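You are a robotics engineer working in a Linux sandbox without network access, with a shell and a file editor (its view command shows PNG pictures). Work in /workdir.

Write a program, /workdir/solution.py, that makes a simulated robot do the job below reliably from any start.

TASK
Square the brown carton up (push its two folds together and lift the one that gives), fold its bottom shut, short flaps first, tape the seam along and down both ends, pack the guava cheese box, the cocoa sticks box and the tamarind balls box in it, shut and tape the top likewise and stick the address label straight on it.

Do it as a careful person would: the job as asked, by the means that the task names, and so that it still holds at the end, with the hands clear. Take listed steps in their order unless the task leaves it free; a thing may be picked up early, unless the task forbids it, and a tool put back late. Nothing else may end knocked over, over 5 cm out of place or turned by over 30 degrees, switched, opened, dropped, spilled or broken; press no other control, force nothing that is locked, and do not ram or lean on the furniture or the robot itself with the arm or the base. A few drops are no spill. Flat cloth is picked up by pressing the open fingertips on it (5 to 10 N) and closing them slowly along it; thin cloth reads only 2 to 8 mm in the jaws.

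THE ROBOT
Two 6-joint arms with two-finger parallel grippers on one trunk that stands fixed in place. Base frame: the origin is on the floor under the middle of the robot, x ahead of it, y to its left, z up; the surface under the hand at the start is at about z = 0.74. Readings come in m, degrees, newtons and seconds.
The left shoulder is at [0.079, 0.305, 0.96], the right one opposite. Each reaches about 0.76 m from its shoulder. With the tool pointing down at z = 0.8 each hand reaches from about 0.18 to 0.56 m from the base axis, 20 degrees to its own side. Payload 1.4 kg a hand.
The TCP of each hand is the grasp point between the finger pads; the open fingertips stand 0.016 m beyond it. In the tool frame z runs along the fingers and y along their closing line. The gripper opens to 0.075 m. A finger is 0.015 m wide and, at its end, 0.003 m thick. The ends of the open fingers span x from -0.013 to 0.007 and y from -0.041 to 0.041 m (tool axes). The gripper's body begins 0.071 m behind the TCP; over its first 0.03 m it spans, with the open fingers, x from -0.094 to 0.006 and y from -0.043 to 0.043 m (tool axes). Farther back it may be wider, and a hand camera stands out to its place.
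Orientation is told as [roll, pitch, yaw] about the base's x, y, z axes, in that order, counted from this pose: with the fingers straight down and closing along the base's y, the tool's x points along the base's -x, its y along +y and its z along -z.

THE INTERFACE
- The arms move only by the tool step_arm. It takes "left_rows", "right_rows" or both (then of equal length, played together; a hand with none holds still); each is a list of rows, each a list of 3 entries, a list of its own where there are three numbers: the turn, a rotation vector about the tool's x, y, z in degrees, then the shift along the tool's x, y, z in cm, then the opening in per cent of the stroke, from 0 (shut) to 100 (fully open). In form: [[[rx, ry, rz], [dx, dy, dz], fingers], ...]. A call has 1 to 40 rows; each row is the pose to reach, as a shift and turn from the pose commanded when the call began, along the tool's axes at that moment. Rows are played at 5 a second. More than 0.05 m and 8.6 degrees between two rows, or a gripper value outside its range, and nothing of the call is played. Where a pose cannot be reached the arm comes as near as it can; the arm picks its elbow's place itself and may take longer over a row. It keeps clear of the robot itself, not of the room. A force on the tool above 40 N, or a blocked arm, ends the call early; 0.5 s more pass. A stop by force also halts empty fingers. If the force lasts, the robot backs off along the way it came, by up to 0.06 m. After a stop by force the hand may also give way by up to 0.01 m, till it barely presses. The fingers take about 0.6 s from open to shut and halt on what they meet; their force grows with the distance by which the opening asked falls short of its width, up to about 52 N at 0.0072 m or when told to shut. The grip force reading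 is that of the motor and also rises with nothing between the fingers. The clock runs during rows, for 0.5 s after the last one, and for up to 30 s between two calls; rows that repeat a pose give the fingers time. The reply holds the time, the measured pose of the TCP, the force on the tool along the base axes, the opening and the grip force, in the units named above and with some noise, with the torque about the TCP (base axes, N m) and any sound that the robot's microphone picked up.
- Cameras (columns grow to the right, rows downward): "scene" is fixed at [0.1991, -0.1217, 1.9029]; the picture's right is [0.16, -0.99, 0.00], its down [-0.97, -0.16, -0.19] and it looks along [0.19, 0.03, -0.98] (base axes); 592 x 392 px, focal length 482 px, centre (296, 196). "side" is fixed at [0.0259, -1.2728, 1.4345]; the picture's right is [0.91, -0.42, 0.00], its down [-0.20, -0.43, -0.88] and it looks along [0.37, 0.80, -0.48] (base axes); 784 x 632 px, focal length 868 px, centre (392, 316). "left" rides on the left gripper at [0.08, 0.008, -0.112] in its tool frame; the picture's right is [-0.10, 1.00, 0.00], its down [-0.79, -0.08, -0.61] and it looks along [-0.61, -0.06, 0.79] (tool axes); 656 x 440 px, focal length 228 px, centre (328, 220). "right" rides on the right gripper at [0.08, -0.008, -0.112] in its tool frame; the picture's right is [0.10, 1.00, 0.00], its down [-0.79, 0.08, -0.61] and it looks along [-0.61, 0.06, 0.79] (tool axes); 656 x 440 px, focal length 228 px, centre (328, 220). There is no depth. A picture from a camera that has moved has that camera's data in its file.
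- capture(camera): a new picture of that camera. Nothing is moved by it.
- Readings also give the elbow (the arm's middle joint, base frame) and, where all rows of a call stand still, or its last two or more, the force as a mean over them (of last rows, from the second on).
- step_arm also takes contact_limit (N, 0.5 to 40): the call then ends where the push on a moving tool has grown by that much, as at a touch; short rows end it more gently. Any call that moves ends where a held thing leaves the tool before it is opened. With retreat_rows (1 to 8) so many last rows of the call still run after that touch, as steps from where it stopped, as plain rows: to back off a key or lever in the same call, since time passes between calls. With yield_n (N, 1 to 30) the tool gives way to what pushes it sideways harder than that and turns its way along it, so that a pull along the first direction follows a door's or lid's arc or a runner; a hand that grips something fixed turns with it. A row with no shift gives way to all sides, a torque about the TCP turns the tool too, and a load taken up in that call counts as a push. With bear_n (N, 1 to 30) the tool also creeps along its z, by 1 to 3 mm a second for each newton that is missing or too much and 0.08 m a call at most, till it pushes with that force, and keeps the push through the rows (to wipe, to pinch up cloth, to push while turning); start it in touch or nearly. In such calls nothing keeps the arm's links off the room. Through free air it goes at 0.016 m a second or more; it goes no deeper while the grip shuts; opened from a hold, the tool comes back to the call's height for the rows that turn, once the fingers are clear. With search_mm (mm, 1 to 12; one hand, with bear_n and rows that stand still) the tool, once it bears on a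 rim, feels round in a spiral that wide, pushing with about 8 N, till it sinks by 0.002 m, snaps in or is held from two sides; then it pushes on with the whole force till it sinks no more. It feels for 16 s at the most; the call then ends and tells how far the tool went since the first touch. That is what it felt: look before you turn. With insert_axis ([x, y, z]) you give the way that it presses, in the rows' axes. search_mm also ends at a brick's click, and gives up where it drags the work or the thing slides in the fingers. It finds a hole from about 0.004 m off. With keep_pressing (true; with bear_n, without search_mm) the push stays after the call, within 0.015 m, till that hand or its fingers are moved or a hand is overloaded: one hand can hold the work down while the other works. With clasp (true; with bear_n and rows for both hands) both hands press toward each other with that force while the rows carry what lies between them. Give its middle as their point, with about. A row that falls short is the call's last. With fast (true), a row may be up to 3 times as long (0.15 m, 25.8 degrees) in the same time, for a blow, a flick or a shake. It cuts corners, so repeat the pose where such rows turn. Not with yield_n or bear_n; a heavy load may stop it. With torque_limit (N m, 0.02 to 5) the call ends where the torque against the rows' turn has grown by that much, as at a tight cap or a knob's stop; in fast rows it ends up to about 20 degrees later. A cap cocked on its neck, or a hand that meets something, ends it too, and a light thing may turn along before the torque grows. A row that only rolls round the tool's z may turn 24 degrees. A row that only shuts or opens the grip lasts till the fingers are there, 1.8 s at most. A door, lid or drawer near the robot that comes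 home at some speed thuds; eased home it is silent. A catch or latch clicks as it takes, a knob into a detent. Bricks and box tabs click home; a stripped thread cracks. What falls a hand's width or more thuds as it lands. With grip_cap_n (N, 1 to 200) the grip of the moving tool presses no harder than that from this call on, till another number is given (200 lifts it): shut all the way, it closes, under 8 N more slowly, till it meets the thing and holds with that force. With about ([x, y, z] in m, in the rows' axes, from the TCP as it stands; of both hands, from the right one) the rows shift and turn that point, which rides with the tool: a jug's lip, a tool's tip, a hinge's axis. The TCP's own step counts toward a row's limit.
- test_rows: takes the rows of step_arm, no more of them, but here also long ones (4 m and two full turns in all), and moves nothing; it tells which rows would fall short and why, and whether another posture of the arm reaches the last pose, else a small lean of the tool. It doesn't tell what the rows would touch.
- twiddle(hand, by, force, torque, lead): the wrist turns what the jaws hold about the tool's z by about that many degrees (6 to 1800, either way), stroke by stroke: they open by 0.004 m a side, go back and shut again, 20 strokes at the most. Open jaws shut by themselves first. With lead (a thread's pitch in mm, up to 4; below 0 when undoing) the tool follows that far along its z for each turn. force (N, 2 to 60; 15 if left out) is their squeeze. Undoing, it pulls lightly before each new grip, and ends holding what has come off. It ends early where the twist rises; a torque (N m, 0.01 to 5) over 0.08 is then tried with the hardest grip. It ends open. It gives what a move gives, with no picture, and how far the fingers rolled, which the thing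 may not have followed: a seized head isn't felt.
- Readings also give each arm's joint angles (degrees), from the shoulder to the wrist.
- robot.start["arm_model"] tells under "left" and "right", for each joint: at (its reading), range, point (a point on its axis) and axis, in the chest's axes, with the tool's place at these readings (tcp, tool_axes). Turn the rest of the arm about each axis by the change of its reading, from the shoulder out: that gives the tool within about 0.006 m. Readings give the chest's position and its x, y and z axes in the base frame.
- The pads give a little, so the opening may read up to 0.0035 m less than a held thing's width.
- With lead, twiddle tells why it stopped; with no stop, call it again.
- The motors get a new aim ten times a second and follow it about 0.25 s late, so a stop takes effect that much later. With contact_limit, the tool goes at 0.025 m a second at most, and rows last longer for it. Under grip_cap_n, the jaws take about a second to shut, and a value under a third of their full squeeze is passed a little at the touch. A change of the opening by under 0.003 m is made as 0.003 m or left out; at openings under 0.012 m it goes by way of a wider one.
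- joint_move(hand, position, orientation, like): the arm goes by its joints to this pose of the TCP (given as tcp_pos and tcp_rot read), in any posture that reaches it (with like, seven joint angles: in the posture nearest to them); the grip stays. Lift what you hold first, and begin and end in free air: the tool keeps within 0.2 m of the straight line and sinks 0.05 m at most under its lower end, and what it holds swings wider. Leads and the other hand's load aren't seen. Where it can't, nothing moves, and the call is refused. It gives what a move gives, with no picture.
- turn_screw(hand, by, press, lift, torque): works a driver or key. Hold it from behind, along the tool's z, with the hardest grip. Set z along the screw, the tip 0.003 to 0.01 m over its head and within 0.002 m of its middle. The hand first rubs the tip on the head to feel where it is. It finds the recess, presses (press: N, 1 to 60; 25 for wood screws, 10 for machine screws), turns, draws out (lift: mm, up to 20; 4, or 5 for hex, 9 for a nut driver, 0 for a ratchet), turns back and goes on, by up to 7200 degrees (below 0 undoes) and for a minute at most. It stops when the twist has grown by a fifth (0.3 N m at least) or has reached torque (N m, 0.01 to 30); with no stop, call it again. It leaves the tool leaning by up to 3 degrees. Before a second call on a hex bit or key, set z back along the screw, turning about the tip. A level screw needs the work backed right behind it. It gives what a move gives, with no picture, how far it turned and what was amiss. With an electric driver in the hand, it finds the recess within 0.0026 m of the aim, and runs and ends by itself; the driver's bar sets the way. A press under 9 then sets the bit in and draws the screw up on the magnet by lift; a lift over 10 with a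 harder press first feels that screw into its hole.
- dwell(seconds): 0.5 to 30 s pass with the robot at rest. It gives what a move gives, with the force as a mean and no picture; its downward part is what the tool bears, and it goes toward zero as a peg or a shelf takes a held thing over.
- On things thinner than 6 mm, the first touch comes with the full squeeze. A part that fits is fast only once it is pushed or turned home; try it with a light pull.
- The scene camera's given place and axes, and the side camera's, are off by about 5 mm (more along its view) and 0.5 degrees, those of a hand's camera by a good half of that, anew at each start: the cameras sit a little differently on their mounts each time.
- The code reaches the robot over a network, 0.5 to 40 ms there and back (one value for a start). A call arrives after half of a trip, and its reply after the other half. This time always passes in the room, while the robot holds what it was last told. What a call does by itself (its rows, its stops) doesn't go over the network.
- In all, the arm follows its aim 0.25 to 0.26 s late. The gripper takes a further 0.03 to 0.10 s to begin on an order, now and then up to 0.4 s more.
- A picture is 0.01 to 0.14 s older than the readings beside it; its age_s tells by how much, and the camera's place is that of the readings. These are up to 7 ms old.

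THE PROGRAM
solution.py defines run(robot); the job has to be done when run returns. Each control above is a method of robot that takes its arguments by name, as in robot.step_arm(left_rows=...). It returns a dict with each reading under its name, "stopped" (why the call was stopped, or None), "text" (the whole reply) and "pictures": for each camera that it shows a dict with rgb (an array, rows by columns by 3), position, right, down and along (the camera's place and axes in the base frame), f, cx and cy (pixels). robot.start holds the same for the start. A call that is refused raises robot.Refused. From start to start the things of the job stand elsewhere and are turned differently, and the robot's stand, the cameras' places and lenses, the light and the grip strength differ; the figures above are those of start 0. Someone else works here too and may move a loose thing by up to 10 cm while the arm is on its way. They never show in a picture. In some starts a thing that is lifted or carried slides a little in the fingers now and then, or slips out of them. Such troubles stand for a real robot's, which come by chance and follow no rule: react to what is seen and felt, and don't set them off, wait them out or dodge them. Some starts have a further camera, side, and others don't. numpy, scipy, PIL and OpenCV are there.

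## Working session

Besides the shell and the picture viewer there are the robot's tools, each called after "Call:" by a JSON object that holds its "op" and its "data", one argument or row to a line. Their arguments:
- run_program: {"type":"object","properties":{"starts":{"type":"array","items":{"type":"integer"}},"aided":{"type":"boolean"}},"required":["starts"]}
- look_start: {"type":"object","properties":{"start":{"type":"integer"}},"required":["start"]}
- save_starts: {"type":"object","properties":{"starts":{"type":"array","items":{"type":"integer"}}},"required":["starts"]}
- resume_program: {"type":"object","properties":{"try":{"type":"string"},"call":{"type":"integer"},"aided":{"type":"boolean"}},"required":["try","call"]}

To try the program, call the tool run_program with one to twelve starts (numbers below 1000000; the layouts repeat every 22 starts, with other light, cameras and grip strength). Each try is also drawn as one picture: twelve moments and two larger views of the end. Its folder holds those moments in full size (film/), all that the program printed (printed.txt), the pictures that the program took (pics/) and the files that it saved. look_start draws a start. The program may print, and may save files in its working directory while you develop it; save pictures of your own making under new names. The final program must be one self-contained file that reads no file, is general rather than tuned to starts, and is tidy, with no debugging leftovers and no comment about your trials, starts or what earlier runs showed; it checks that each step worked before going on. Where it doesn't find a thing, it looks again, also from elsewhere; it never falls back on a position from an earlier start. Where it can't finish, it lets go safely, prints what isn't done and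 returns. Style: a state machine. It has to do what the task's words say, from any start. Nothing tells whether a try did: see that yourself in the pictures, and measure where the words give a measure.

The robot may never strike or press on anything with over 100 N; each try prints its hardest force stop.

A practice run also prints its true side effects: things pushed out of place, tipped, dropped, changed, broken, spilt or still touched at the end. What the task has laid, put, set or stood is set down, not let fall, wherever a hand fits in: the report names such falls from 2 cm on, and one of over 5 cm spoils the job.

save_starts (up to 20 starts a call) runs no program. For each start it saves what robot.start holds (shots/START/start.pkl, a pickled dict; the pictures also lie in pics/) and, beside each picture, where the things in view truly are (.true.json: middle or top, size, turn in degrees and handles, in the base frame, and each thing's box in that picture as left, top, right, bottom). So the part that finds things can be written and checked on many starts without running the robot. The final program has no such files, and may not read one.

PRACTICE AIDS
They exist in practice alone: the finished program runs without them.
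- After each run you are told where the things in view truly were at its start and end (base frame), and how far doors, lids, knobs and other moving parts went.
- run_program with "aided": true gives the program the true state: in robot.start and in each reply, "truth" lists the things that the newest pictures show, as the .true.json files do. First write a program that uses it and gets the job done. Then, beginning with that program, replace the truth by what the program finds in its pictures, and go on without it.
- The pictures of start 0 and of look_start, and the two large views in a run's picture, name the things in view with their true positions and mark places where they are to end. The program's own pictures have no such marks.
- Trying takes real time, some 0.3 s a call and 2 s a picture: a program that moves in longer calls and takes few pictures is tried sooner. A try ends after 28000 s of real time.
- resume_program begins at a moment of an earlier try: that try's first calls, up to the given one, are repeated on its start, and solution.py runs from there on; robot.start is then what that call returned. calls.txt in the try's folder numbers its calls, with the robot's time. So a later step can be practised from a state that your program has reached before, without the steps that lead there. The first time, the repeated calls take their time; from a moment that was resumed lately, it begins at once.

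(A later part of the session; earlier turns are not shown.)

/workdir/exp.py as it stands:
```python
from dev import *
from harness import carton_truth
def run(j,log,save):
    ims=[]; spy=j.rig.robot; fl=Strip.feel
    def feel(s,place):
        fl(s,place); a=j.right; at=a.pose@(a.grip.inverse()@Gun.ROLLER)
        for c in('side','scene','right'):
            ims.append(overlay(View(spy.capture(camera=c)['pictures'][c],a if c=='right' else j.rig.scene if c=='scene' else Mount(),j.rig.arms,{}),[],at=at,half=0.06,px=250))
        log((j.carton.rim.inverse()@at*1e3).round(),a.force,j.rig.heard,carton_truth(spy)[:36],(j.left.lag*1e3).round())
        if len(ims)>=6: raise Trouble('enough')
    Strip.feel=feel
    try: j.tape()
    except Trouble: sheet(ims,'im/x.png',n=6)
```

```bash
cd /workdir; sed -n 386,712p parts/h_job.py
```

```text
    def fold_flaps(self):
        """Fold the short flaps in, and the long ones over them till they hold them down."""
        carton = self.carton
        self.keep_clear()
        if carton.upper[::2].min() < 60 or self.measure_long_flaps().max() < 12:
            carton.upper[::2] = np.minimum(carton.upper[::2], 45)
            self.centre(0.025)
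            self.fold_short_flaps()
        self.fold_long_flaps()
        if self.measure_long_flaps().min() < 33:
            raise Trouble('the flaps do not stay folded')

    def measure_long_flaps(self):
        """See at what angles the long flaps have come to rest."""
        carton, views = self.carton, self.look_over()
        evidence = self.world.evidence(carton, views)

        def fits(k, angle):
            carton.upper[k] = angle
            return outline_match(evidence)

        for k in (carton.FRONT, carton.BACK) * 2:
            carton.upper[k] = max(range(0, 49, 4), key=functools.partial(fits, k))
        self.world.fit_shape(views)
        return carton.upper[1::2]

    def fold_short_flaps(self):
        """Push both short flaps in at once, and lay the right hand's slanted edge across both."""
        rig, carton, left, right = self.rig, self.carton, self.left, self.right

        def push(arm, angle):
            flap = carton.flap(1 - arm.side, angle)
            axes = carton.pose.R @ (aim(10, 36) if arm is left else aim(180, 52, 180))
            pose = tip_at(flap @ (-0.006, 0, 0.052), axes)
            return pose.pressing(np.interp(angle, (0, 10, 100), (0, 2, 4.5)) * flap.R[:, 0])

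        self.approach(carton, {arm: push(arm, -35) for arm in rig.arms}, 0)
        self.close_in({arm: [push(arm, angle) for angle in (-15, 0, 10, 24)] for arm in rig.arms}, 0.015)
        rig.move_together({arm: [push(arm, angle) for angle in np.linspace(32, 94 - 4 * arm.side, 8)] for arm in rig.arms}, 0.04)
        across = tip_at(carton.rim @ (-0.05, -0.021, 0.001), right.goal.R)
        rig.move(right, right.goal.raised(0.04), across.raised(0.06), across.raised(0.04), across.pressing(-4 * UP, SLANT), speed=0.07)
        rig.move_together({left: [push(left, 70)], right: [across.pressing(-9 * UP, (TIP + SLANT) / 2)]}, 0.04)
        rig.move(left, left.goal.backed(0.07))
        carton.upper[::2] = 88

    def fold_long_flaps(self):
        """Fold the long flaps flat, and let them spring back.

        A push slides the carton unless the other hand holds it. So the left hand takes the far flap
        by its end and turns it halfway, the right pushes the near one down, and the left opens
        and bears down on both.
        """
        rig, carton, left, right = self.rig, self.carton, self.left, self.right
        obstacles, first = self.world.obstacles(but=[carton]), carton.upper[carton.BACK]
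        first *= first > 8

        def hold(dip, angle, turn=0, jaws=carton.CARD):
            axes = carton.flap(carton.BACK, angle - turn).R @ rx(270 - dip - turn / 6) @ rz(90)
            return tip_at(carton.flap(carton.BACK, angle) @ (-0.002, -0.08, 0.047), axes, FINGER_EDGE + (0, jaws / 2, 0))

        def bearing(angle, *rest, pull=0):
            pose, (down, lever) = hold(dip, angle, *rest), (np.interp(angle, CREASE[0], row) for row in CREASE[1:])
            return pose.pressing(carton.pose.R @ (0, -pull, -down), pose.inverse() @ carton.flap(carton.BACK, 90) @ (0, -0.07, lever))

        def push(azimuth, angle, force=0):
            flap = carton.flap(carton.FRONT, angle)
            pose = tip_at(flap @ (-0.003, 0.015, 0.054), carton.pose.R @ aim(azimuth, 55), (0.004, 0, 0.016))
            return pose.pressing(force * flap.R[:, 0])

        def ease(dip):
            turns = ((first, 0), (20, 0), (40, 0), (60, 0), (58, 18), (64, 32), (78, 62), (90, 90))
            return rig.ease(left, [hold(dip, first).backed(0.055)] + [hold(dip, *turn) for turn in turns], obstacles, FLAP_JAWS)

        dip = choose(range(8, 39, 3), ease, 'take the far flap', 2)
        azimuth = choose((150, 135, 165, 120), lambda azimuth: rig.ease(right, [push(azimuth, -30), push(azimuth, 90)],
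                                                                        obstacles, 0), 'push the near flap')
        rig.travel(left, hold(dip, first).backed(0.055), FLAP_JAWS)
        planned = carton.pose
        self.find(carton, left)
        if norm(carton.pose.p - planned.p) > 0.03 or norm(planned.turn_to(carton.pose)) > 15:
            raise Trouble('the carton has slipped away')
        self.close_in({left: [hold(dip, first).backed(0.04), hold(dip, first)]})
        self.pinch(left)
        rig.move(left, *map(bearing, np.linspace(first, 40, 8)), speed=0.04)
        if right.goal.wrench.any():
            rig.move(right, right.goal.raised(0.02), right.goal.raised(0.1))
        rig.move(left, bearing(50), bearing(60), speed=0.04)
        carton.upper[carton.BACK] = 60
        rig.travel(right, push(azimuth, -30), 0)
        self.close_in({right: [push(azimuth, -15), push(azimuth, 0), push(azimuth, 10, 3)]}, 0.03)
        force = 5
        for angle in (17, 24, 31, 39, 47, 56, 65, 74, 83, 92, 92):
            rig.move_together({left: [bearing(np.clip(90 - angle, 50, 60), pull=0.7 * force * cos_sin(angle)[0])],
                               right: [push(azimuth, angle, force)]}, 0.04)
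            force += np.clip(200 * (right.lag - left.lag) @ carton.flap(carton.FRONT, angle).R[:, 0], -1.5, 1.5) + 0.3
        left.jaws = carton.CARD
        rig.move(left, bearing(52, 4, FLAP_JAWS / 2, pull=1.5), bearing(58, 18, FLAP_JAWS, pull=2.5), speed=0.02, jaws=FLAP_JAWS)
        rig.move(left, *[bearing(angle, turn, FLAP_JAWS, pull=pull)
                         for angle, turn, pull in np.linspace((64, 32, 2.5), (92, 92, 1), 4)], speed=0.04)
        rig.move_together({left: [hold(dip + (92 - angle) / 6, angle, angle, FLAP_JAWS) for angle in (75, 60, 45)],
                           right: [push(azimuth, angle) for angle in (75, 60, 45)]}, 0.04)
        rig.move_together({arm: [arm.goal.backed(0.04).raised(0.03)] for arm in rig.arms})
        carton.upper[1::2] = 43

    # -------------------------------------------------------------------------- the tape

    def tape(self):
        """Tape the seam in one strip: up the right wall, along the top and down the left wall."""
        rig, carton, left, right = self.rig, self.carton, self.left, self.right
        if self.gun_ease(self.gun.pose) < 3:
            self.move_gun(self.zones[:1])
        self.take(right, self.gun, Gun.GRIP)
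        rig.move(right, right.goal.raised(HOVER))
        strip = Strip(rig, carton)

        def flatten(height):
            return tip_at(carton.rim @ (-0.07, 0, height), carton.pose.R @ aim(0, 32), FINGER_EDGE)

        rig.travel(right, strip.gun_at(strip.UP_WALL[0] + (0.05, 0, 0)))
        self.approach(carton, {left: flatten(0.06).backed(0.07)}, 0.07)
        self.close_in({left: [flatten(0.065), flatten(0.04)]})
        rig.move(left, flatten(0.025).pressing(-8 * UP), flatten(0.002).pressing(-21 * UP), speed=0.04, jaws=0.03)
        rig.move(right, strip.gun_at(strip.UP_WALL[0] + (0.015, 0, 0)))
        strip.roll(strip.UP_WALL, 3)
        strip.round_corner(strip.UP_WALL, strip.FIRST_HALF)
        strip.roll(strip.FIRST_HALF, 6)
        rig.move(left, flatten(0.002), flatten(0.04))
        carton.upper[:] = 90
        self.park(left)
        strip.roll(strip.SECOND_HALF, 6)
        strip.round_corner(strip.SECOND_HALF, strip.DOWN_WALL)
        self.brace(left, [right.goal] + [strip.gun_at(place, strip.PUSH) for place in strip.DOWN_WALL])
        strip.roll(strip.DOWN_WALL, 3)
        rig.move(right, strip.gun_at(strip.DOWN_WALL[1] - (0.015, 0, 0)))
        self.unbrace(left)
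        strip.cut()

    def put_gun_down(self):
        if self.right.load:
            self.put_down(self.right, self.gun.pose)
            self.find(self.gun, self.right)

    def put_gun_back(self):
        gun = self.gun
        self.put_gun_down()
        home = Pose((*gun.home[:2], TABLE), rz(gun.home[2]))
        if norm(gun.pose.p - home.p) > 0.025 or norm(gun.pose.turn_to(home)) > 12:
            self.slide_gun([home.toward(gun.pose, share) for share in (0, 0.1, 0.2)])
            raise Moved('the tape gun has been slid back')

    # -------------------------------------------------------------------------- the boxes

    def packing_grip(self, box, place, obstacles):
        """The grip by which the right hand can take a box from a place to pack it; and its ease."""
        return best_of(map(box.end_grip, (0, 180)), lambda grip: self.rig.ease(
            self.right, column(place @ grip), obstacles, box.jaws))

    def set_aside(self, box, zones):
        """Move a box to a free place; if it can be done, to one from which it can be packed."""
        standing = self.carton if self.carton.bed is None else Carton.made_up(self.bench, None)
        obstacles = self.world.obstacles([box, self.carton], also=[standing])
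        spots = by_distance(grid((0.35, 0.0), 0.2, 0.46, 0.02), HANDOVER)
        places = list(self.free_places(box, zones, spots, range(-90, 270, 30)))
        handy = (place for place in places if self.packing_grip(box, place, obstacles)[1] >= 8)
        self.carry_box(box, itertools.islice(handy, 300), places)

    def pack(self):
        """Put the handiest box in the carton: the first two at its ends, the third between them."""
        rig, world, carton, arm = self.rig, self.world, self.carton, self.right
        if any(self.note_if_packed(box) for box in world.boxes if box.on_table and box.handled):
            return
        self.take_stock()
        end = (1, -1, 0)[len(self.packed)]
        grips = {box: self.packing_grip(box, box.pose, world.obstacles([box])) for box in world.boxes if box not in self.packed}
        box = min(grips, key=lambda box: (grips[box][1] < 2) * norm(box.pose.p - HANDOVER))
        grip, ease = grips[box]

        def way(last_lean):
            near, far = 0.036 * end, (0.0805 - box.size[1] / 2) * end
            return [tip_at(carton.rim @ (x, -0.034, z), carton.pose.R @ ry(-6 * end) @ aim(90, 90 - lean))
                    for x, z, lean in ((near, 0.125, 12), (near, 0.1, 10), (near, -0.007, 5), (far, -0.04, last_lean),
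                                       (far, -0.06, last_lean))]

        if ease < 2:
            self.set_aside(box, carton.bulk())
            raise Moved(f'the {box.name} has been brought within reach')
        self.park(self.left)
        self.take(arm, box, grip, BOX_GRIP)
        rig.move(arm, arm.goal.raised(HOVER))
        lean = choose((0, 3, 6), lambda lean: min(map(arm.slack, way(lean))), 'reach into the carton', 3)
        self.approach(carton, {arm: way(lean)[0]}, 0)
        poses = way(lean)
        self.close_in({arm: poses[1:]})
        arm.load, box.on_table = None, True
        rig.grip(arm, box.size[1] + 0.01)
        rig.move(arm, *poses[-2::-1])
        if not self.note_if_packed(box):
            raise Trouble(f'the {box.name} is not to be seen in the carton')

    def note_if_packed(self, box):
        """Look into the carton for a box, from one place after another."""
        def views():
            yield self.rig.look(self.right)
            self.park(self.right)
            yield self.rig.look(self.rig.scene)
            self.face(self.right, self.carton.rim.p, (75, 65), (0.3, 0.26))
            yield self.rig.look(self.right)

        if any(self.world.shows_packed(box, view) for view in views()):
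            box.on_table, self.carton.filled = False, True
            self.packed.append(box)
        return box in self.packed

    # -------------------------------------------------------------------------- the label

    def take_label(self):
        """Pinch the label's free end and peel it off; first drag the carton aside if it is in the way."""
        rig, world, carton, label, arm = self.rig, self.world, self.carton, self.label, self.left

        def way_in(tilt, grip):
            pose = label.pose @ label.stance @ label.tipped(tilt, -0.015) @ grip
            return [pose.backed(0.04), pose.backed(0.03), pose]

        def ease(option):
            (shift, tilt), slant, roll = option
            moved, grip = carton.at(carton.pose @ Pose((shift, 0, 0))), label.grip(slant, roll)
            obstacles = world.obstacles([label, carton], also=[moved])
            return least(lambda: rig.ease(arm, way_in(tilt, grip), obstacles, label.jaws),
                         lambda: rig.ease(arm, [moved.rim @ LABEL_PLACE @ LABEL_LAYING @ grip], obstacles, 0.015),
                         lambda: 1000 * world.obstacles([carton], TABLE - 0.1).gap(placed(moved.pose, moved.balls)))

        plans = sorted(itertools.product((0, 0.05, 0.1, 0.14), (18, 26, 34, 42)), key=lambda plan: plan[1] + 80 * plan[0])
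        self.park(self.right)
        self.face(arm, label.pose @ label.stance.p, distances=(0.22, 0.28))
        if not world.locate_label(self.find(world.feeder, arm)):
            raise Trouble('the label is not on its feeder')
        (shift, tilt), slant, roll = choose(itertools.product(plans, (0, 10, -10, 20, -20, 30), (-90, 90)),
                                            ease, 'take the label', 4)
        if shift:
            self.drag(carton.pose @ (shift + 0.01, 0, 0), carton.rim.p[2] - TABLE, 9)
            raise Moved('the carton has been dragged aside')
        grip = label.grip(slant, roll)
        ready, *way = way_in(tilt, grip)
        self.approach(world.feeder, {arm: ready}, label.jaws)
        self.close_in({arm: way}, 0.03)
        rig.grip(arm, 0)
        rig.move(arm, way[-1].backed(0.03).raised(0.03), way[-1].backed(0.04).raised(0.07), speed=0.04)
        if arm.opening < label.thinnest:
            raise Trouble('the left hand missed the label')
        arm.load, arm.grip, label.on_table = label, grip, False

    def stick_label(self):
        """Lay the label's far end on the carton, hold it there, let go and press it down all over."""
        rig, carton, label, left, right = self.rig, self.carton, self.label, self.left, self.right

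        def press(x, y):
            pose = right.upright(carton.rim @ LABEL_PLACE @ (x, y, 0))
            return [pose.raised(0.012), pose.raised(-0.002).pressing(-8 * UP)]

        laying = LABEL_PLACE @ LABEL_LAYING @ left.grip
        self.approach(carton, {left: (carton.rim @ laying).raised(0.04), right: press(0.03, 0)[0].raised(HOVER)}, 0)
        pose = carton.rim @ laying
        self.close_in({left: [pose.raised(0.025), pose]}, 0.03)
        self.close_in({right: press(0.03, 0)}, 0.03)
        left.load = None
        rig.grip(left, 0.015)
        rig.move(left, pose.backed(0.04), pose.backed(0.07).raised(0.02), speed=0.04)
        self.park(left)
        for spot in itertools.product((0.03, 0, -0.03), (0, 0.02, -0.02)):
            rig.move(right, right.goal.raised(0.015), *press(*spot), speed=0.04)
        rig.move(right, right.goal.raised(HOVER))

    def look_over(self):
        for arm in self.rig.arms:
            self.face(arm, self.carton.rim.p)
        views = self.find(self.carton, *self.rig.arms)
        self.world.fit_shape(views)
        return views


PATIENCE = 12
CREASING_TIME = 8
BEST_BENCH = np.array([0.425, -0.11, TABLE])
BENCH_YAW = -90
END_ROOM = block((0, -0.15, 0), (0.33, 0.15, 0.2))
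SLANT = np.array([-0.094, 0, -0.05])
FINGER_EDGE = np.array([0.007, 0, 0.016])
FLAP_JAWS = 0.04
CREASE = ((0, 10, 48, 90), (0, 1.5, 7.5, 12), (0.07, 0.07, 0.037, 0.047))
LABEL_PLACE = Pose((0, -0.035, Carton.CARD / 2))
LABEL_LAYING = Label.tipped(21, 0.035)
HANDOVER = np.array([0.33, 0.09, TABLE])
FLAT_SHEET = lattice((-0.178, -0.122, 0), (0.178, 0.122, 0))
FOLD_FORCES = ((2, 15, 30, 45, 65, 94, 115, 140), (15, 15, 12, 8, 6, 3.5, 0.5, 0), (0, 1, 2, 3, 5, 10, 9, 6))


def fold_grip(corner):
    """The pose that pushes at the free fold, in the frame of the wall on the table."""
    c, s = cos_sin(corner)
    return tip_at((Carton.LENGTH / 2 + Carton.WIDTH * c, 0, Carton.WIDTH * s - 0.0034), aim(180, 45, 90))


STATES = [('survey the table', Job.survey),
          ('lay out the work', Job.lay_out),
          ('make room', Job.make_room),
          ('slide the flat carton into reach', Job.slide_carton),
          ('square the carton up', Job.square),
          ('stand it on its top', Job.stand_up),
          ('fold the bottom shut', Job.fold_flaps),
          ('tape the bottom', Job.tape),
          ('put the tape gun down', Job.put_gun_down),
          ('lay the carton on its end', Job.lay_on_end),
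          ('stand it on its bottom', Job.stand_up),
          ('pack the first box', Job.pack),
          ('pack the second box', Job.pack),
          ('pack the third box', Job.pack),
          ('fold the top shut', Job.fold_flaps),
          ('tape the top', Job.tape),
          ('put the tape gun back', Job.put_gun_back),
          ('take the label', Job.take_label),
          ('stick the label on', Job.stick_label)]


def run(robot):
    Job(robot).run()
```

```bash
cd /workdir; cat parts/f_rig.py
```

```text
# ------------------------------------------------------------------------------ motion

class Rig:
    """Moves the arms in true coordinates, finds ways round things and takes pictures."""

    def __init__(self, robot, world):
        self.robot, self.world = robot, world
        self.left, self.right = self.arms = Arm('left'), Arm('right')
        self.scene, self.table_tints = Mount(), {}
        self.heard = []
        for arm in self.arms:
            arm.read(robot.start)
            arm.goal = arm.sent = arm.reading

    def other(self, arm):
        return self.right if arm is self.left else self.left

    def call(self, tool, **arguments):
        try:
            reply = getattr(self.robot, tool)(**arguments)
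        except self.robot.Refused as refusal:
            raise Trouble(f'{tool} was refused: {refusal}') from None
        for arm in self.arms:
            arm.read(reply)
        for line in reply['text'].splitlines():
            if line.startswith('heard:'):
                self.heard += line.replace(',', ' ').split()[1:]
        return reply

    def look(self, owner):
        camera = 'scene' if owner is self.scene else owner.name
        picture = self.call('capture', camera=camera)['pictures'][camera]
        return View(picture, owner, self.arms, self.table_tints)

    def play(self, paths, **options):
        """Run paths of one true pose and one opening a row."""
        done = 0
        while done < len(next(iter(paths.values()))):
            rows, last = {}, {}
            for arm, path in paths.items():
                poses, openings = zip(*path[done:done + 40])
                orders = [arm.order(pose) for pose in poses]
                last[arm], arm.jaws = (poses[-1], orders[-1]), openings[-1]
                rows[f'{arm.name}_rows'] = [
                    [arm.sent.turn_to(order).tolist(), (100 * (arm.sent.inverse() @ order.p)).tolist(),
                     100 * float(jaws) / FULL_OPENING] for order, jaws in zip(orders, openings)]
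            reply = self.call('step_arm', **rows, **options)
            stop = reply['stopped'] or ''.join(re.findall(r'.*out of reach.*', reply['text']))
            for arm in paths:
                arm.goal, arm.sent = (arm.pose, arm.reading) if stop else last[arm]
                arm.in_step &= not stop
            if stop and not self.is_harmless(stop):
                raise Trouble(stop)
            done += int(re.search(r'row (\d+)', stop)[1]) if stop else 40

    def is_harmless(self, stop):
        """Whether a stop only tells that something has left open jaws, or that a row fell a little short."""
        return (any(arm.jaws and f'{arm.name} hand): the held thing left' in stop for arm in self.arms)
                or re.search(r'row \d.*short by 0\.00[0-7] m and [0-2]\.', stop))

    def move_together(self, ways, speed=0.1, jaws=None, **options):
        """Move along straight lines through poses, as many for each arm; the jaws may change on the way."""
        ways = {arm: [arm.goal] + list(way) for arm, way in ways.items()}
        rows = np.max([[max(5 * norm(b.p - a.p) / speed, norm(a.turn_to(b)) / 6.5, 1e-3)
                        + norm((b.wrench - a.wrench)[:3]) / 2 for a, b in zip(way, way[1:])]
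                       for way in ways.values()], 0)
        clock = np.r_[0, np.cumsum(rows)]
        ticks = np.linspace(0, clock[-1], math.ceil(clock[-1]) + 1)
        places = np.interp(ticks, clock, np.arange(len(clock)))
        legs = np.minimum(places.astype(int), len(rows) - 1)
        self.play({arm: list(zip([way[k].toward(way[k + 1], place - k) for k, place in zip(legs, places)],
                                 np.linspace(arm.jaws, arm.jaws if jaws is None else jaws, len(ticks))))
                   for arm, way in ways.items()}, **options)

    def move(self, arm, *way, speed=0.1, **options):
        self.move_together({arm: way}, speed, **options)

    def grip(self, arm, jaws, force=200):
        arm.jaws = jaws
        self.move(arm, arm.goal, grip_cap_n=force)

    def settle(self, *arms):
        """Take up what the soft joints fall short of their aim in free air."""
        for arm in arms:
            arm.trim = np.clip(arm.trim + arm.joints(arm.goal) - arm.joints(arm.pose), -2.5, 2.5)
        self.move_together({arm: [arm.goal] for arm in arms})

    def shove(self, arm, goal, load):
        """Slide what the fingertips bear on to a goal, pushing harder for as long as they fall short."""
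        force = load * (0.4 * unit(goal.p - arm.goal.p) - UP)
        self.move(arm, arm.goal.pressing(force), goal.pressing(force), speed=0.06)
        for _ in range(3):
            short = arm.lag * (1, 1, 0)
            if norm(short) > 0.005:
                force = force + np.clip(220 * short, -4, 4)
                self.move(arm, goal.pressing(force))

    def push_home(self, arm, way):
        """Push along a way against the other hand, harder and harder, till they are as close as their goals."""
        other, force = self.other(arm), 0
        bearing = other.goal.wrench[:3]
        while force < 9 and (short := (arm.lag - other.lag) @ way) > 0.002:
            force += np.clip(150 * short, 0.5, 2.5)
            self.move_together({arm: [arm.goal.pressing(force * way)], other: [other.goal.pressing(bearing - 0.8 * force * way)]})

    def travel(self, arm, goal, jaws=None):
        """Go to a pose by any free way, and set the jaws on the way."""
        jaws = arm.jaws if jaws is None or arm.load else jaws
        if jaws == arm.jaws and np.allclose(arm.joints(goal), arm.joints(arm.goal), atol=0.01):
            return
        way = [arm.tool(q) for q in self.route(arm, arm.joints(goal), jaws)]
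        arm.trim = np.zeros(6)
        if jaws != arm.jaws and len(way) > 1:
            self.move(arm, *way[:len(way) // 2], speed=0.2)
            way = way[len(way) // 2:]
        arm.jaws = jaws
        self.move(arm, *way, speed=0.2)
        if not arm.in_step:
            self.get_in_step(arm)

    def get_in_step(self, arm):
        """Rows count from the last command, which a stop leaves unknown: give an absolute one."""
        order = arm.order(arm.goal)
        turn = Rotation.from_matrix(order.R @ TOOL_DOWN).as_euler('xyz', degrees=True)
        try:
            reply = self.call('joint_move', hand=arm.name, position=order.p.tolist(),
                              orientation=turn.tolist(), like=list(arm.angles))
        except Trouble:
            return
        arm.in_step = not reply['stopped']
        arm.sent = order if arm.in_step else arm.reading

    def room(self, arm, q, obstacles, jaws=None, tip_weight=1):
        """The arm's least distance from the obstacles and from itself."""
        balls = arm.balls(q, jaws)
        outriggers = balls[-len(STALK) - len(arm.cargo):][2:]
        gaps = obstacles.gaps(balls[3:]) * np.where(balls[3:, 3] < 0.0075, tip_weight, 1)
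        return min(gaps.min(), ball_gap(outriggers, balls[:13]) + 0.015)

    def ease(self, arm, poses, obstacles, jaws=None):
        """The least margin that the poses leave, in degrees of a joint or in millimetres."""
        margin = math.inf
        for pose in poses:
            margin = min(margin, arm.slack(pose) - 2)
            if margin > 0:
                margin = min(margin, 1000 * self.room(arm, arm.joints(pose), obstacles, jaws, 3))
            if margin <= 0:
                break
        return margin

    def route(self, arm, goal, jaws):
        """Joint angles in small steps to a goal, by the shortest way over a random roadmap."""
        start, other = arm.joints(arm.goal), self.other(arm)
        obstacles, beside = self.world.obstacles(), other.bulk(other.goal)
        levers = np.array([1, 1, 0.8, 0.5, 0.45, 0.35])

        def gaps(q, opening):
            return np.array([self.room(arm, q, obstacles, opening), ball_gap(arm.balls(q, opening), beside)])

        ends = [(start, arm.jaws, gaps(start, arm.jaws)), (goal, jaws, gaps(goal, jaws))]
        if ends[1][2].min() < -0.01:
            raise Trouble(f'something is in the {arm.name} arm\'s way')

        def free(q):
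            distances = [norm((q - end) * levers) for end, _, _ in ends]
            wanted = np.min([gap - 0.002 + 0.001 * far for (_, _, gap), far in zip(ends, distances)], 0)
            return all(gaps(q, ends[np.argmin(distances)][1]) >= np.minimum(wanted, clearance))

        def steps(a, b):
            return np.linspace(a, b, int(norm((b - a) * levers) / 1.5) + 2)[1:]

        def clear(a, b):
            return all(map(free, RANDOM.permutation(steps(a, b))))

        for count, clearance in ((200, 0.025), (300, 0.018), (400, 0.01)):
            if clear(start, goal):
                return steps(start, goal)
            shares = np.clip(RANDOM.uniform(-0.5, 1.5, (3 * count, 1)), 0, 1)
            spread = RANDOM.uniform(3, count / 7, shares.shape) / np.sqrt(levers)
            samples = np.clip(start + shares * (goal - start) + RANDOM.normal(0, spread), arm.LOW + 7, arm.HIGH - 7)
            nodes = np.array([start, goal, *itertools.islice(filter(free, samples), count)])
            path = nodes[shortest_path(norm((nodes[:, None] - nodes) * levers), lambda a, b: clear(nodes[a], nodes[b]))]
            if len(path):
                return np.vstack([steps(a, b) for a, b in zip(path, path[1:])])
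        raise Trouble(f'the {arm.name} arm finds no free way')


def shortest_path(lengths, passable):
    """The nodes on the shortest way from node 0 to node 1, or none."""
    reached, heap = set(), [(0, 0, [0])]
    while heap:
        _, length, path = heapq.heappop(heap)
        here = path[-1]
        if here in reached or (here and not passable(path[-2], here)):
            continue
        if here == 1:
            return path
        reached.add(here)
        for k in set(range(len(lengths))) - reached:
            farther = length + lengths[here, k]
            heapq.heappush(heap, (farther + lengths[k, 1], farther, path + [k]))
    return []


def least(*margins):
    """The least of some margins, given as functions; none is worked out once one has failed."""
    smallest = math.inf
    for margin in margins:
        if smallest > 0:
            smallest = min(smallest, margin())
    return smallest


def best_of(options, ease, enough=8):
    """The first option with enough ease, or else the easiest that is possible at all; and its ease."""
    best, most = None, 0
    for option in options:
        margin = ease(option)
        if margin > most:
            best, most = option, margin
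        if margin >= enough:
            break
    return best, most


def choose(options, ease, what, enough=8):
    best, margin = best_of(options, ease, enough)
    if not margin:
        raise Trouble(f'there is no way to {what}')
    return best
```

```bash
cd /workdir; sed -i '1a from harness import carton_truth' exp.py; grep -n "def carton_truth" -A8 harness.py; EXP=1 ./R 108_start17 233; cat parts/b_arm.py
```

```text
21:def carton_truth(spy):
22-    t={k:v for k,v in spy.truth.items() if k in spy.fresh}; g=lambda n:t.get(n,{}).get('now',np.nan); c=t.get('brown carton',{})
23-    P=[(np.array(t[a]['pivot'])+t[b]['pivot'])/2 for a,b in(('front top flap','back bottom flap'),('back top flap','front bottom flap'),('left top flap','right bottom flap'),('right top flap','left bottom flap')) if a in t and b in t]
24-    f=lambda l:' '.join(f'{v:.0f}' for v in l)
25-    return f"mid {np.mean(P,0) if P else None} yaw {c.get('yaw')} wall {g('left wall'):.1f} botLFRB {f([g(x+' bottom flap') for x in('left','front','right','back')])} top {f([g(x+' top flap') for x in('left','front','right','back')])}"
26-def instrument(spy):
27-    os.makedirs('im',exist_ok=True); os.makedirs('st',exist_ok=True)
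28-    locate=World.locate
29-    def loc(w,thing,views,*a,**k):
/workdir/runs/108_start17/st/233.pkl
# ------------------------------------------------------------------------------ the arms

FULL_OPENING = 0.075
FINGER = np.vstack([[(0, .002, .012, .004), (-.002, .003, 0, .007), (-.004, .005, -.016, .009),
                     (-.024, .005, -.018, .008)],
                    beads((-.006, .011, -.036), (-.04, .011, -.038), .012, 3),
                    beads((-.005, .014, -.056), (-.084, .014, -.058), .012, 4)])
PALM = np.vstack([beads((-.008, y, -.08), (-.08, y, -.08), .014, 4) for y in (-.03, 0, .03)]
                 + [beads((-.044, 0, -.11), (-.044, 0, -.175), .033, 3), [(-.08, 0, -.1, .018)]])
CAMERA = np.array([0.08, 0.0, -0.112])
STALK = np.vstack([beads((0, 0, -.126), (.06, 0, -.123), .009, 5), [(.088, 0, -.122, .021)]])


class Arm:
    """One arm: its kinematics, its calibration and its last readings.

    Joints are yaw, shoulder, elbow, wrist pitch, wrist swing and roll. The calibration x holds
    the six joints' offsets, the shift and the tilt of the arm's foot, and the shift and the turn
    of the camera on its mount.
    """

    UPPER, FORE, WRIST, HAND, OFFSET, BEND = 0.264, 0.2522, 0.074, 0.1663, 0.0439, 13.76
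    LOW = np.array([-148.0, -88, 24, -88, -88, -118])
    HIGH = np.array([148.0, 118, 175, 88, 88, 118])
    SERVO_GIVE = np.array([0.2, 0.2, 0.2, 4.2, 4.2, 4.2])
    GEAR_GIVE = np.array([0.04, 0.04, 0.04, 0.4, 0.4, 0.4])
    GEAR_PLAY = np.array([0, 0, 0, 0.12, 0.12, 0.12])
    LINK_WEIGHTS = np.array([13.7, 9.8, 4.4, 3.9, 5.9])

    def __init__(self, name):
        self.name = name
        self.side = 1 if name == 'left' else -1
        self.base = np.array([0.06, 0.3 * self.side, 0.96])
        self.x = np.zeros(17)
        self.sigma = np.array([0.4, 0.4, 0.4, 0.8, 1.2, 3.0] + [0.003] * 3 + [0.3, 0.8]
                              + [0.003, 0.003, 0.006] + [0.3] * 3)
        self.trim = np.zeros(6)
        self.jaws = FULL_OPENING
        self.load = self.grip = None
        self.reading = self.angles = self.opening = self.force = None
        self.goal = self.sent = None
        self.in_step = False

    def read(self, reply):
        if f'{self.name}_tcp_pos' in reply:
            turn = Rotation.from_euler('xyz', reply[f'{self.name}_tcp_rot'], degrees=True)
            self.reading = Pose(reply[f'{self.name}_tcp_pos'], turn.as_matrix() @ TOOL_DOWN)
            self.angles = reply[f'{self.name}_joint angles']
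            self.opening = reply[f'{self.name}_opening']
            self.force = np.array(reply[f'{self.name}_contact_force'])

    @property
    def cargo(self):
        """The bulk of the thing held, as balls in the tool's frame."""
        return placed(self.grip.inverse(), self.load.balls) if self.load else np.zeros((0, 4))

    def bearing(self, point):
        return heading(point - self.base)

    def upright(self, point):
        """The fingertips on a point of the table, and the tool as upright as the reach allows."""
        dip = np.interp(norm((point - self.base)[:2]), (0.16, 0.26, 0.43, 0.56), (112, 92, 92, 67))
        return tip_at(point, aim(self.bearing(point), dip))

    def joints(self, pose):
        wrist = pose @ (-self.OFFSET, 0, -self.HAND) - self.base
        yaw = heading(wrist)
        R = rz(-yaw) @ pose.R
        pitch = nearest(heading((R[2, 2], R[0, 2])), 120, 360)
        swing = math.degrees(math.asin(np.clip(R[1, 2], -1, 1)))
        roll = heading((ry(pitch) @ rx(-swing)).T @ R[:, 0])
        c, s = cos_sin(pitch)
        out, up = math.hypot(*wrist[:2]) - 0.02 - self.WRIST * s, wrist[2] - self.WRIST * c
        stretch = (out ** 2 + up ** 2 - self.UPPER ** 2 - self.FORE ** 2) / (2 * self.UPPER * self.FORE)
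        bend = math.degrees(math.acos(np.clip(stretch, -1, 1)))
        c, s = cos_sin(bend)
        shoulder = heading((up, out)) - heading((self.UPPER + self.FORE * c, self.FORE * s))
        elbow = bend + self.BEND
        return np.array([yaw, shoulder, elbow, pitch - shoulder - elbow, swing, roll])

    def slack(self, pose):
        """By how many degrees the pose stays within the joints' ranges; those of a straight elbow count less."""
        q = self.joints(pose) - self.x[:6]
        return min(((q - self.LOW) * (1, 1, 0.4, 1, 1, 1)).min(), (self.HIGH - q).min())

    def chain(self, q):
        """The places of shoulder, elbow and both wrist joints, the wrist's axes and the tool."""
        plane = rz(q[0])
        wrist_axes = plane @ ry(q[1] + q[2] + q[3])
        shoulder = self.base + 0.02 * plane[:, 0]
        elbow = shoulder + self.UPPER * plane @ ry(q[1])[:, 2]
        wrist = elbow + self.FORE * plane @ ry(q[1] + q[2] - self.BEND)[:, 2]
        knuckle = wrist + self.WRIST * wrist_axes[:, 2]
        R = wrist_axes @ rx(-q[4]) @ rz(q[5])
        tool = Pose(knuckle + R @ (self.OFFSET, 0, self.HAND), R)
        return shoulder, elbow, wrist, knuckle, wrist_axes, tool

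    def tool(self, q):
        return self.chain(q)[-1]

    def torques(self, q, wrench):
        """The joint torques that bear the links, and those that bear the cargo and the wrench."""
        shoulder, elbow, wrist, knuckle, wrist_axes, tool = self.chain(q)
        axes = np.array([UP] + [wrist_axes[:, 1]] * 3 + [-wrist_axes[:, 0], tool.R[:, 2]])
        pivots = np.array([self.base, shoulder, elbow, wrist, knuckle, knuckle])
        middles = np.array([(shoulder + elbow) / 2, (elbow + wrist) / 2, (wrist + knuckle) / 2,
                            knuckle + 0.02 * axes[5], knuckle + 0.08 * axes[5]])
        rise = np.cross(axes[:, None], middles - pivots[:, None])[..., 2]
        loads = np.cross(axes, tool.p - pivots) @ wrench[:3] + axes @ wrench[3:]
        if self.load:
            loads += self.load.weight * np.cross(axes, tool @ self.cargo[:, :3].mean(0) - pivots)[:, 2]
        return np.triu(rise, -1) @ self.LINK_WEIGHTS, loads

    def misreading(self, q, wrench):
        """True joint angles less read ones."""
        torque = sum(self.torques(q, wrench))
        return self.x[:6] - self.GEAR_GIVE * torque - self.GEAR_PLAY * np.tanh(torque / 0.05)

    @property
    def footing(self):
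        """What takes a pose of the arm as drawn to that of the arm as mounted."""
        return Pose(self.base + self.x[6:9], rx(self.x[9]) @ ry(self.x[10])) @ Pose(-self.base)

    def order(self, pose):
        """The pose to command so that the tool truly comes to this one and exerts its wrench."""
        q = self.joints(self.footing.inverse() @ pose)
        give = self.SERVO_GIVE * self.torques(q, pose.wrench)[1]
        return self.tool(q - self.misreading(q, pose.wrench) + give + self.trim)

    @property
    def pose(self):
        """Where the tool truly is."""
        q = self.joints(self.reading)
        return self.footing @ self.tool(q + self.misreading(q, self.goal.wrench))

    @property
    def lag(self):
        """By how much the fingertips fall short of their goal."""
        return self.goal @ TIP - self.pose @ TIP

    def balls(self, q, jaws=None):
        """The arm's bulk: upper arm (6 balls), forearm (6), wrist (4), hand, camera and cargo."""
        shoulder, elbow, wrist, knuckle, wrist_axes, tool = self.chain(q)
        finger = FINGER + (0, (self.jaws if jaws is None else jaws) / 2, 0, 0)
        hand = np.vstack([PALM, finger, finger * (1, -1, 1, 1), STALK, self.cargo])
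        hump = elbow - 0.06 * rz(q[0]) @ ry(q[1] + q[2])[:, 0]
        motor = -wrist_axes[:, 0]
        return np.vstack([beads(shoulder, elbow, 0.045, 6),
                          beads(hump, (5 * wrist + hump) / 6, 0.053, 6),
                          beads(wrist, (wrist + knuckle) / 2, 0.04, 2),
                          beads(knuckle + 0.045 * motor, knuckle + 0.072 * motor, 0.035, 2),
                          placed(tool, hand)])

    def bulk(self, pose, jaws=None):
        """The arm's balls at a pose: where they truly are, and where the robot's control takes them to be."""
        ordered = self.balls(self.joints(self.order(pose)), jaws) + (0, 0, 0, 0.004)
        return np.vstack([self.balls(self.joints(pose), jaws), ordered[:len(ordered) - len(self.cargo)]])
```

Call:
{"op": "resume_program", "data": {
  "try": "108_start17",
  "call": 233,
  "aided": true
}}

```text
start 17: the program ran to its end; ended at 437 s after 32 calls; force stops 0; side effects: parcel back bottom is still touched; parcel front bottom is still touched; parcel gun is still touched; picture: runs/111_start17/film.png
truly, at the start (base frame, m): brown carton middle [0.389, -0.111, 0.742], turned -64.0 degrees; guava cheese box middle [0.254, 0.234, 0.756], turned -88.0 degrees; brown carton inside top [0.349, -0.131, 0.813], turned -64.0 degrees; cocoa sticks box middle [0.453, 0.109, 0.758], turned -4.0 degrees; tamarind balls box middle [0.217, 0.085, 0.759], turned 129.0 degrees; address label middle [0.396, 0.215, 0.815], turned -75.0 degrees; brown carton front bottom flap middle [0.311, -0.149, 0.742], turned to 0.0 degrees (shut 90.0, open 0.0); brown carton left bottom flap middle [0.3, -0.116, 0.748], turned to 0.0 degrees (shut 90.0, open 0.0); brown carton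 left wall middle [0.374, -0.08, 0.748], turned to 2.0 degrees (shut 90.0, open 0.0); brown carton back bottom flap middle [0.372, -0.275, 0.751], turned to 0.0 degrees (shut 90.0, open 0.0); brown carton back wall middle [0.45, -0.237, 0.751], turned to 178.0 degrees (shut 90.0, open 0.0); brown carton right bottom flap middle [0.391, -0.305, 0.744], turned to -0.0 degrees (shut 90.0, open 0.0); brown carton front top flap middle [0.467, -0.074, 0.742], turned to 0.0 degrees (shut 90.0, open 0.0); brown carton right wall middle [0.465, -0.269, 0.744], turned to 2.0 degrees (shut 90.0, open 0.0); brown carton left top flap middle [0.448, -0.044, 0.748], turned to 0.0 degrees (shut 90.0, open 0.0); brown carton back top flap middle [0.528, -0.2, 0.751], turned to 0.0 degrees (shut 90.0, open 0.0)
truly, at the end (base frame, m): brown carton middle [0.35, -0.118, 0.861], turned -83.0 degrees; guava cheese box middle [0.254, 0.234, 0.756], turned -88.0 degrees; brown carton inside top [0.421, -0.11, 0.906], turned -83.0 degrees; cocoa sticks box middle [0.322, 0.342, 0.758], turned -29.0 degrees; tamarind balls box middle [0.217, 0.085, 0.759], turned 129.0 degrees; address label middle [0.396, 0.215, 0.815], turned -75.0 degrees; brown carton left bottom flap middle [0.413, -0.04, 0.908], turned to 90.0 degrees (shut 90.0, open 0.0); red tape gun middle [0.444, -0.311, 1.029], turned 84.0 degrees; brown carton left wall middle [0.409, -0.005, 0.861], turned to 89.1 degrees (shut 90.0, open 0.0); brown carton front bottom flap middle [0.385, -0.114, 0.912], turned to 90.3 degrees (shut 90.0, open 0.0); brown carton back bottom flap middle [0.457, -0.108, 0.912], turned to 90.3 degrees (shut 90.0, open 0.0); brown carton back wall middle [0.493, -0.104, 0.861], turned to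 90.9 degrees (shut 90.0, open 0.0); brown carton left top flap middle [0.409, -0.005, 0.779], turned to 0.0 degrees (shut 90.0, open 0.0); brown carton right bottom flap middle [0.43, -0.182, 0.908], turned to 90.0 degrees (shut 90.0, open 0.0); brown carton front top flap middle [0.35, -0.118, 0.775], turned to 1.2 degrees (shut 90.0, open 0.0); brown carton back top flap middle [0.493, -0.104, 0.775], turned to 0.2 degrees (shut 90.0, open 0.0)
truly, parts that move: brown carton front bottom flap turns from 90 (shut) to 0 (open) degrees: 0 at the start, 0 to 90.3 on the way, 90.3 at the end; brown carton left bottom flap turns from 90 (shut) to 0 (open) degrees: 0 at the start, 0 to 90 on the way, 90 at the end; brown carton left wall turns from 90 (shut) to 0 (open) degrees: 2 at the start, 2 to 89.1 on the way, 89.1 at the end; brown carton back bottom flap turns from 90 (shut) to 0 (open) degrees: 0 at the start, 0 to 90.3 on the way, 90.3 at the end; brown carton back wall turns from 90 (shut) to 0 (open) degrees: 178 at the start, 90.9 to 178 on the way, 90.9 at the end; brown carton right bottom flap turns from 90 (shut) to 0 (open) degrees: -0 at the start, -0 to 90 on the way, 90 at the end; brown carton front top flap turns from 90 (shut) to 0 (open) degrees: 0 at the start, 0 to 1.6 on the way, 1.2 at the end; brown carton right wall turns from 90 (shut) to 0 (open) degrees: 2 at the start, 2 to 88.6 on the way, 88.6 at the end
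```

```bash
cd /workdir; cat runs/111_start17/log.txt | cut -c1-220; grep -n "class Gun" -A42 parts/c_things.py
```

```text
  [237] tape   0.84 [ 0.304 -0.512] 16.6 | [ 0.305 -0.51  17.   ]
  [247] brown  0.86 [ 0.426 -0.115] -83.7 | mid [ 0.422 -0.111  0.861] yaw -83.0 wall 88.6 botLFRB 88 51 87 43 top 0 nan -0 nan
[120.  -2. -45.] [ 1.5 -3.7 -5.2] ['rip'] mid [ 0.421 -0.111  0.862] yaw -83.0 [-2. -1.  8.]
[120.  -4. -11.] [ 2.7 -2.8 -8.3] ['rip', 'rip', 'rip'] mid [ 0.421 -0.111  0.862] yaw -83.0 [-2. -1.  8.]
  [265] roll [-0.  1.  0.] 3 of 3 open 0.0220
56:class Gun(Thing):
57-    """The tape gun on its side: the handle toward -x, the roller toward +x."""
58-
59-    period = 360
60-    MIDDLE = 0.029
61-    HUB = np.array([0.038, 0.0075, 0])
62-    ROLLER = np.array([0.1415, -0.0505, MIDDLE])
63-    RADIUS = 0.012
64-    GRIP = Pose((-0.04, -0.017, 0.024), aim(180, 90))
65-    SLIDING_GRIPS = [Pose((x, -0.017, 0.028), aim(0, dip)) for x, dip in ((-0.08, 90), (-0.07, 75), (-0.11, 90), (-0.1, 65))]
66-    weight, jaws = 3.5, 0.05
67-    BALLS = np.vstack([beads((-0.14, -0.017, MIDDLE), (-0.03, -0.017, MIDDLE), 0.019, 5),
68-                       beads((0.1, -0.03, MIDDLE), (0.135, -0.046, MIDDLE), 0.022, 2)])
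69-
70-    def __init__(self):
71-        handle = block((-0.153, -0.027, 0.013), (-0.02, -0.008, 0.045))
72-        slat = block((-0.054, -0.0107, 0.004), (0.054, 0.0107, 0.054))
73-        roll = [Pose(self.HUB, rz(22.5 * k)) @ slat for k in range(8)]
74-        self.balls = np.vstack([self.BALLS] + [(*(self.HUB + rz(60 * k) @ (0.03, 0, self.MIDDLE)), 0.025)
75-                                               for k in range(6)])
76-        super().__init__('tape gun', {'red': 1, 'orange': 1, 'pink': 0.8, 'card': 0.8},
77-                         np.array([handle] + roll))
78-
79-    def bulk(self):
80-        head = block((0.08, -0.063, 0), (0.154, 0, 0.056))
81-        return self.pose @ np.array([head, self.parts[0], *self.parts[1::2]])
82-
83-
84-class Label(Thing):
85-    """The white part of the label. The end that stands out from the feeder lies toward -x."""
86-
87-    SHEET = block((-0.045, -0.03, -0.0002), (0.033, 0.03, 0.0002))
88-    balls = lattice((-0.045, -0.03, -0.01), (0.045, 0.03, 0))
89-    weight, jaws, thinnest = 0, 0.03, 0.0002
90-
91-    def __init__(self):
92-        super().__init__('address label', {'white': 1})
93-        self.sigma = np.array([0.003, 0.003, 1.0])
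94-        self.stance = Pose(0.075 * UP)
95-
96-    def shape(self):
97-        return self.stance @ self.SHEET[None]
98-
```

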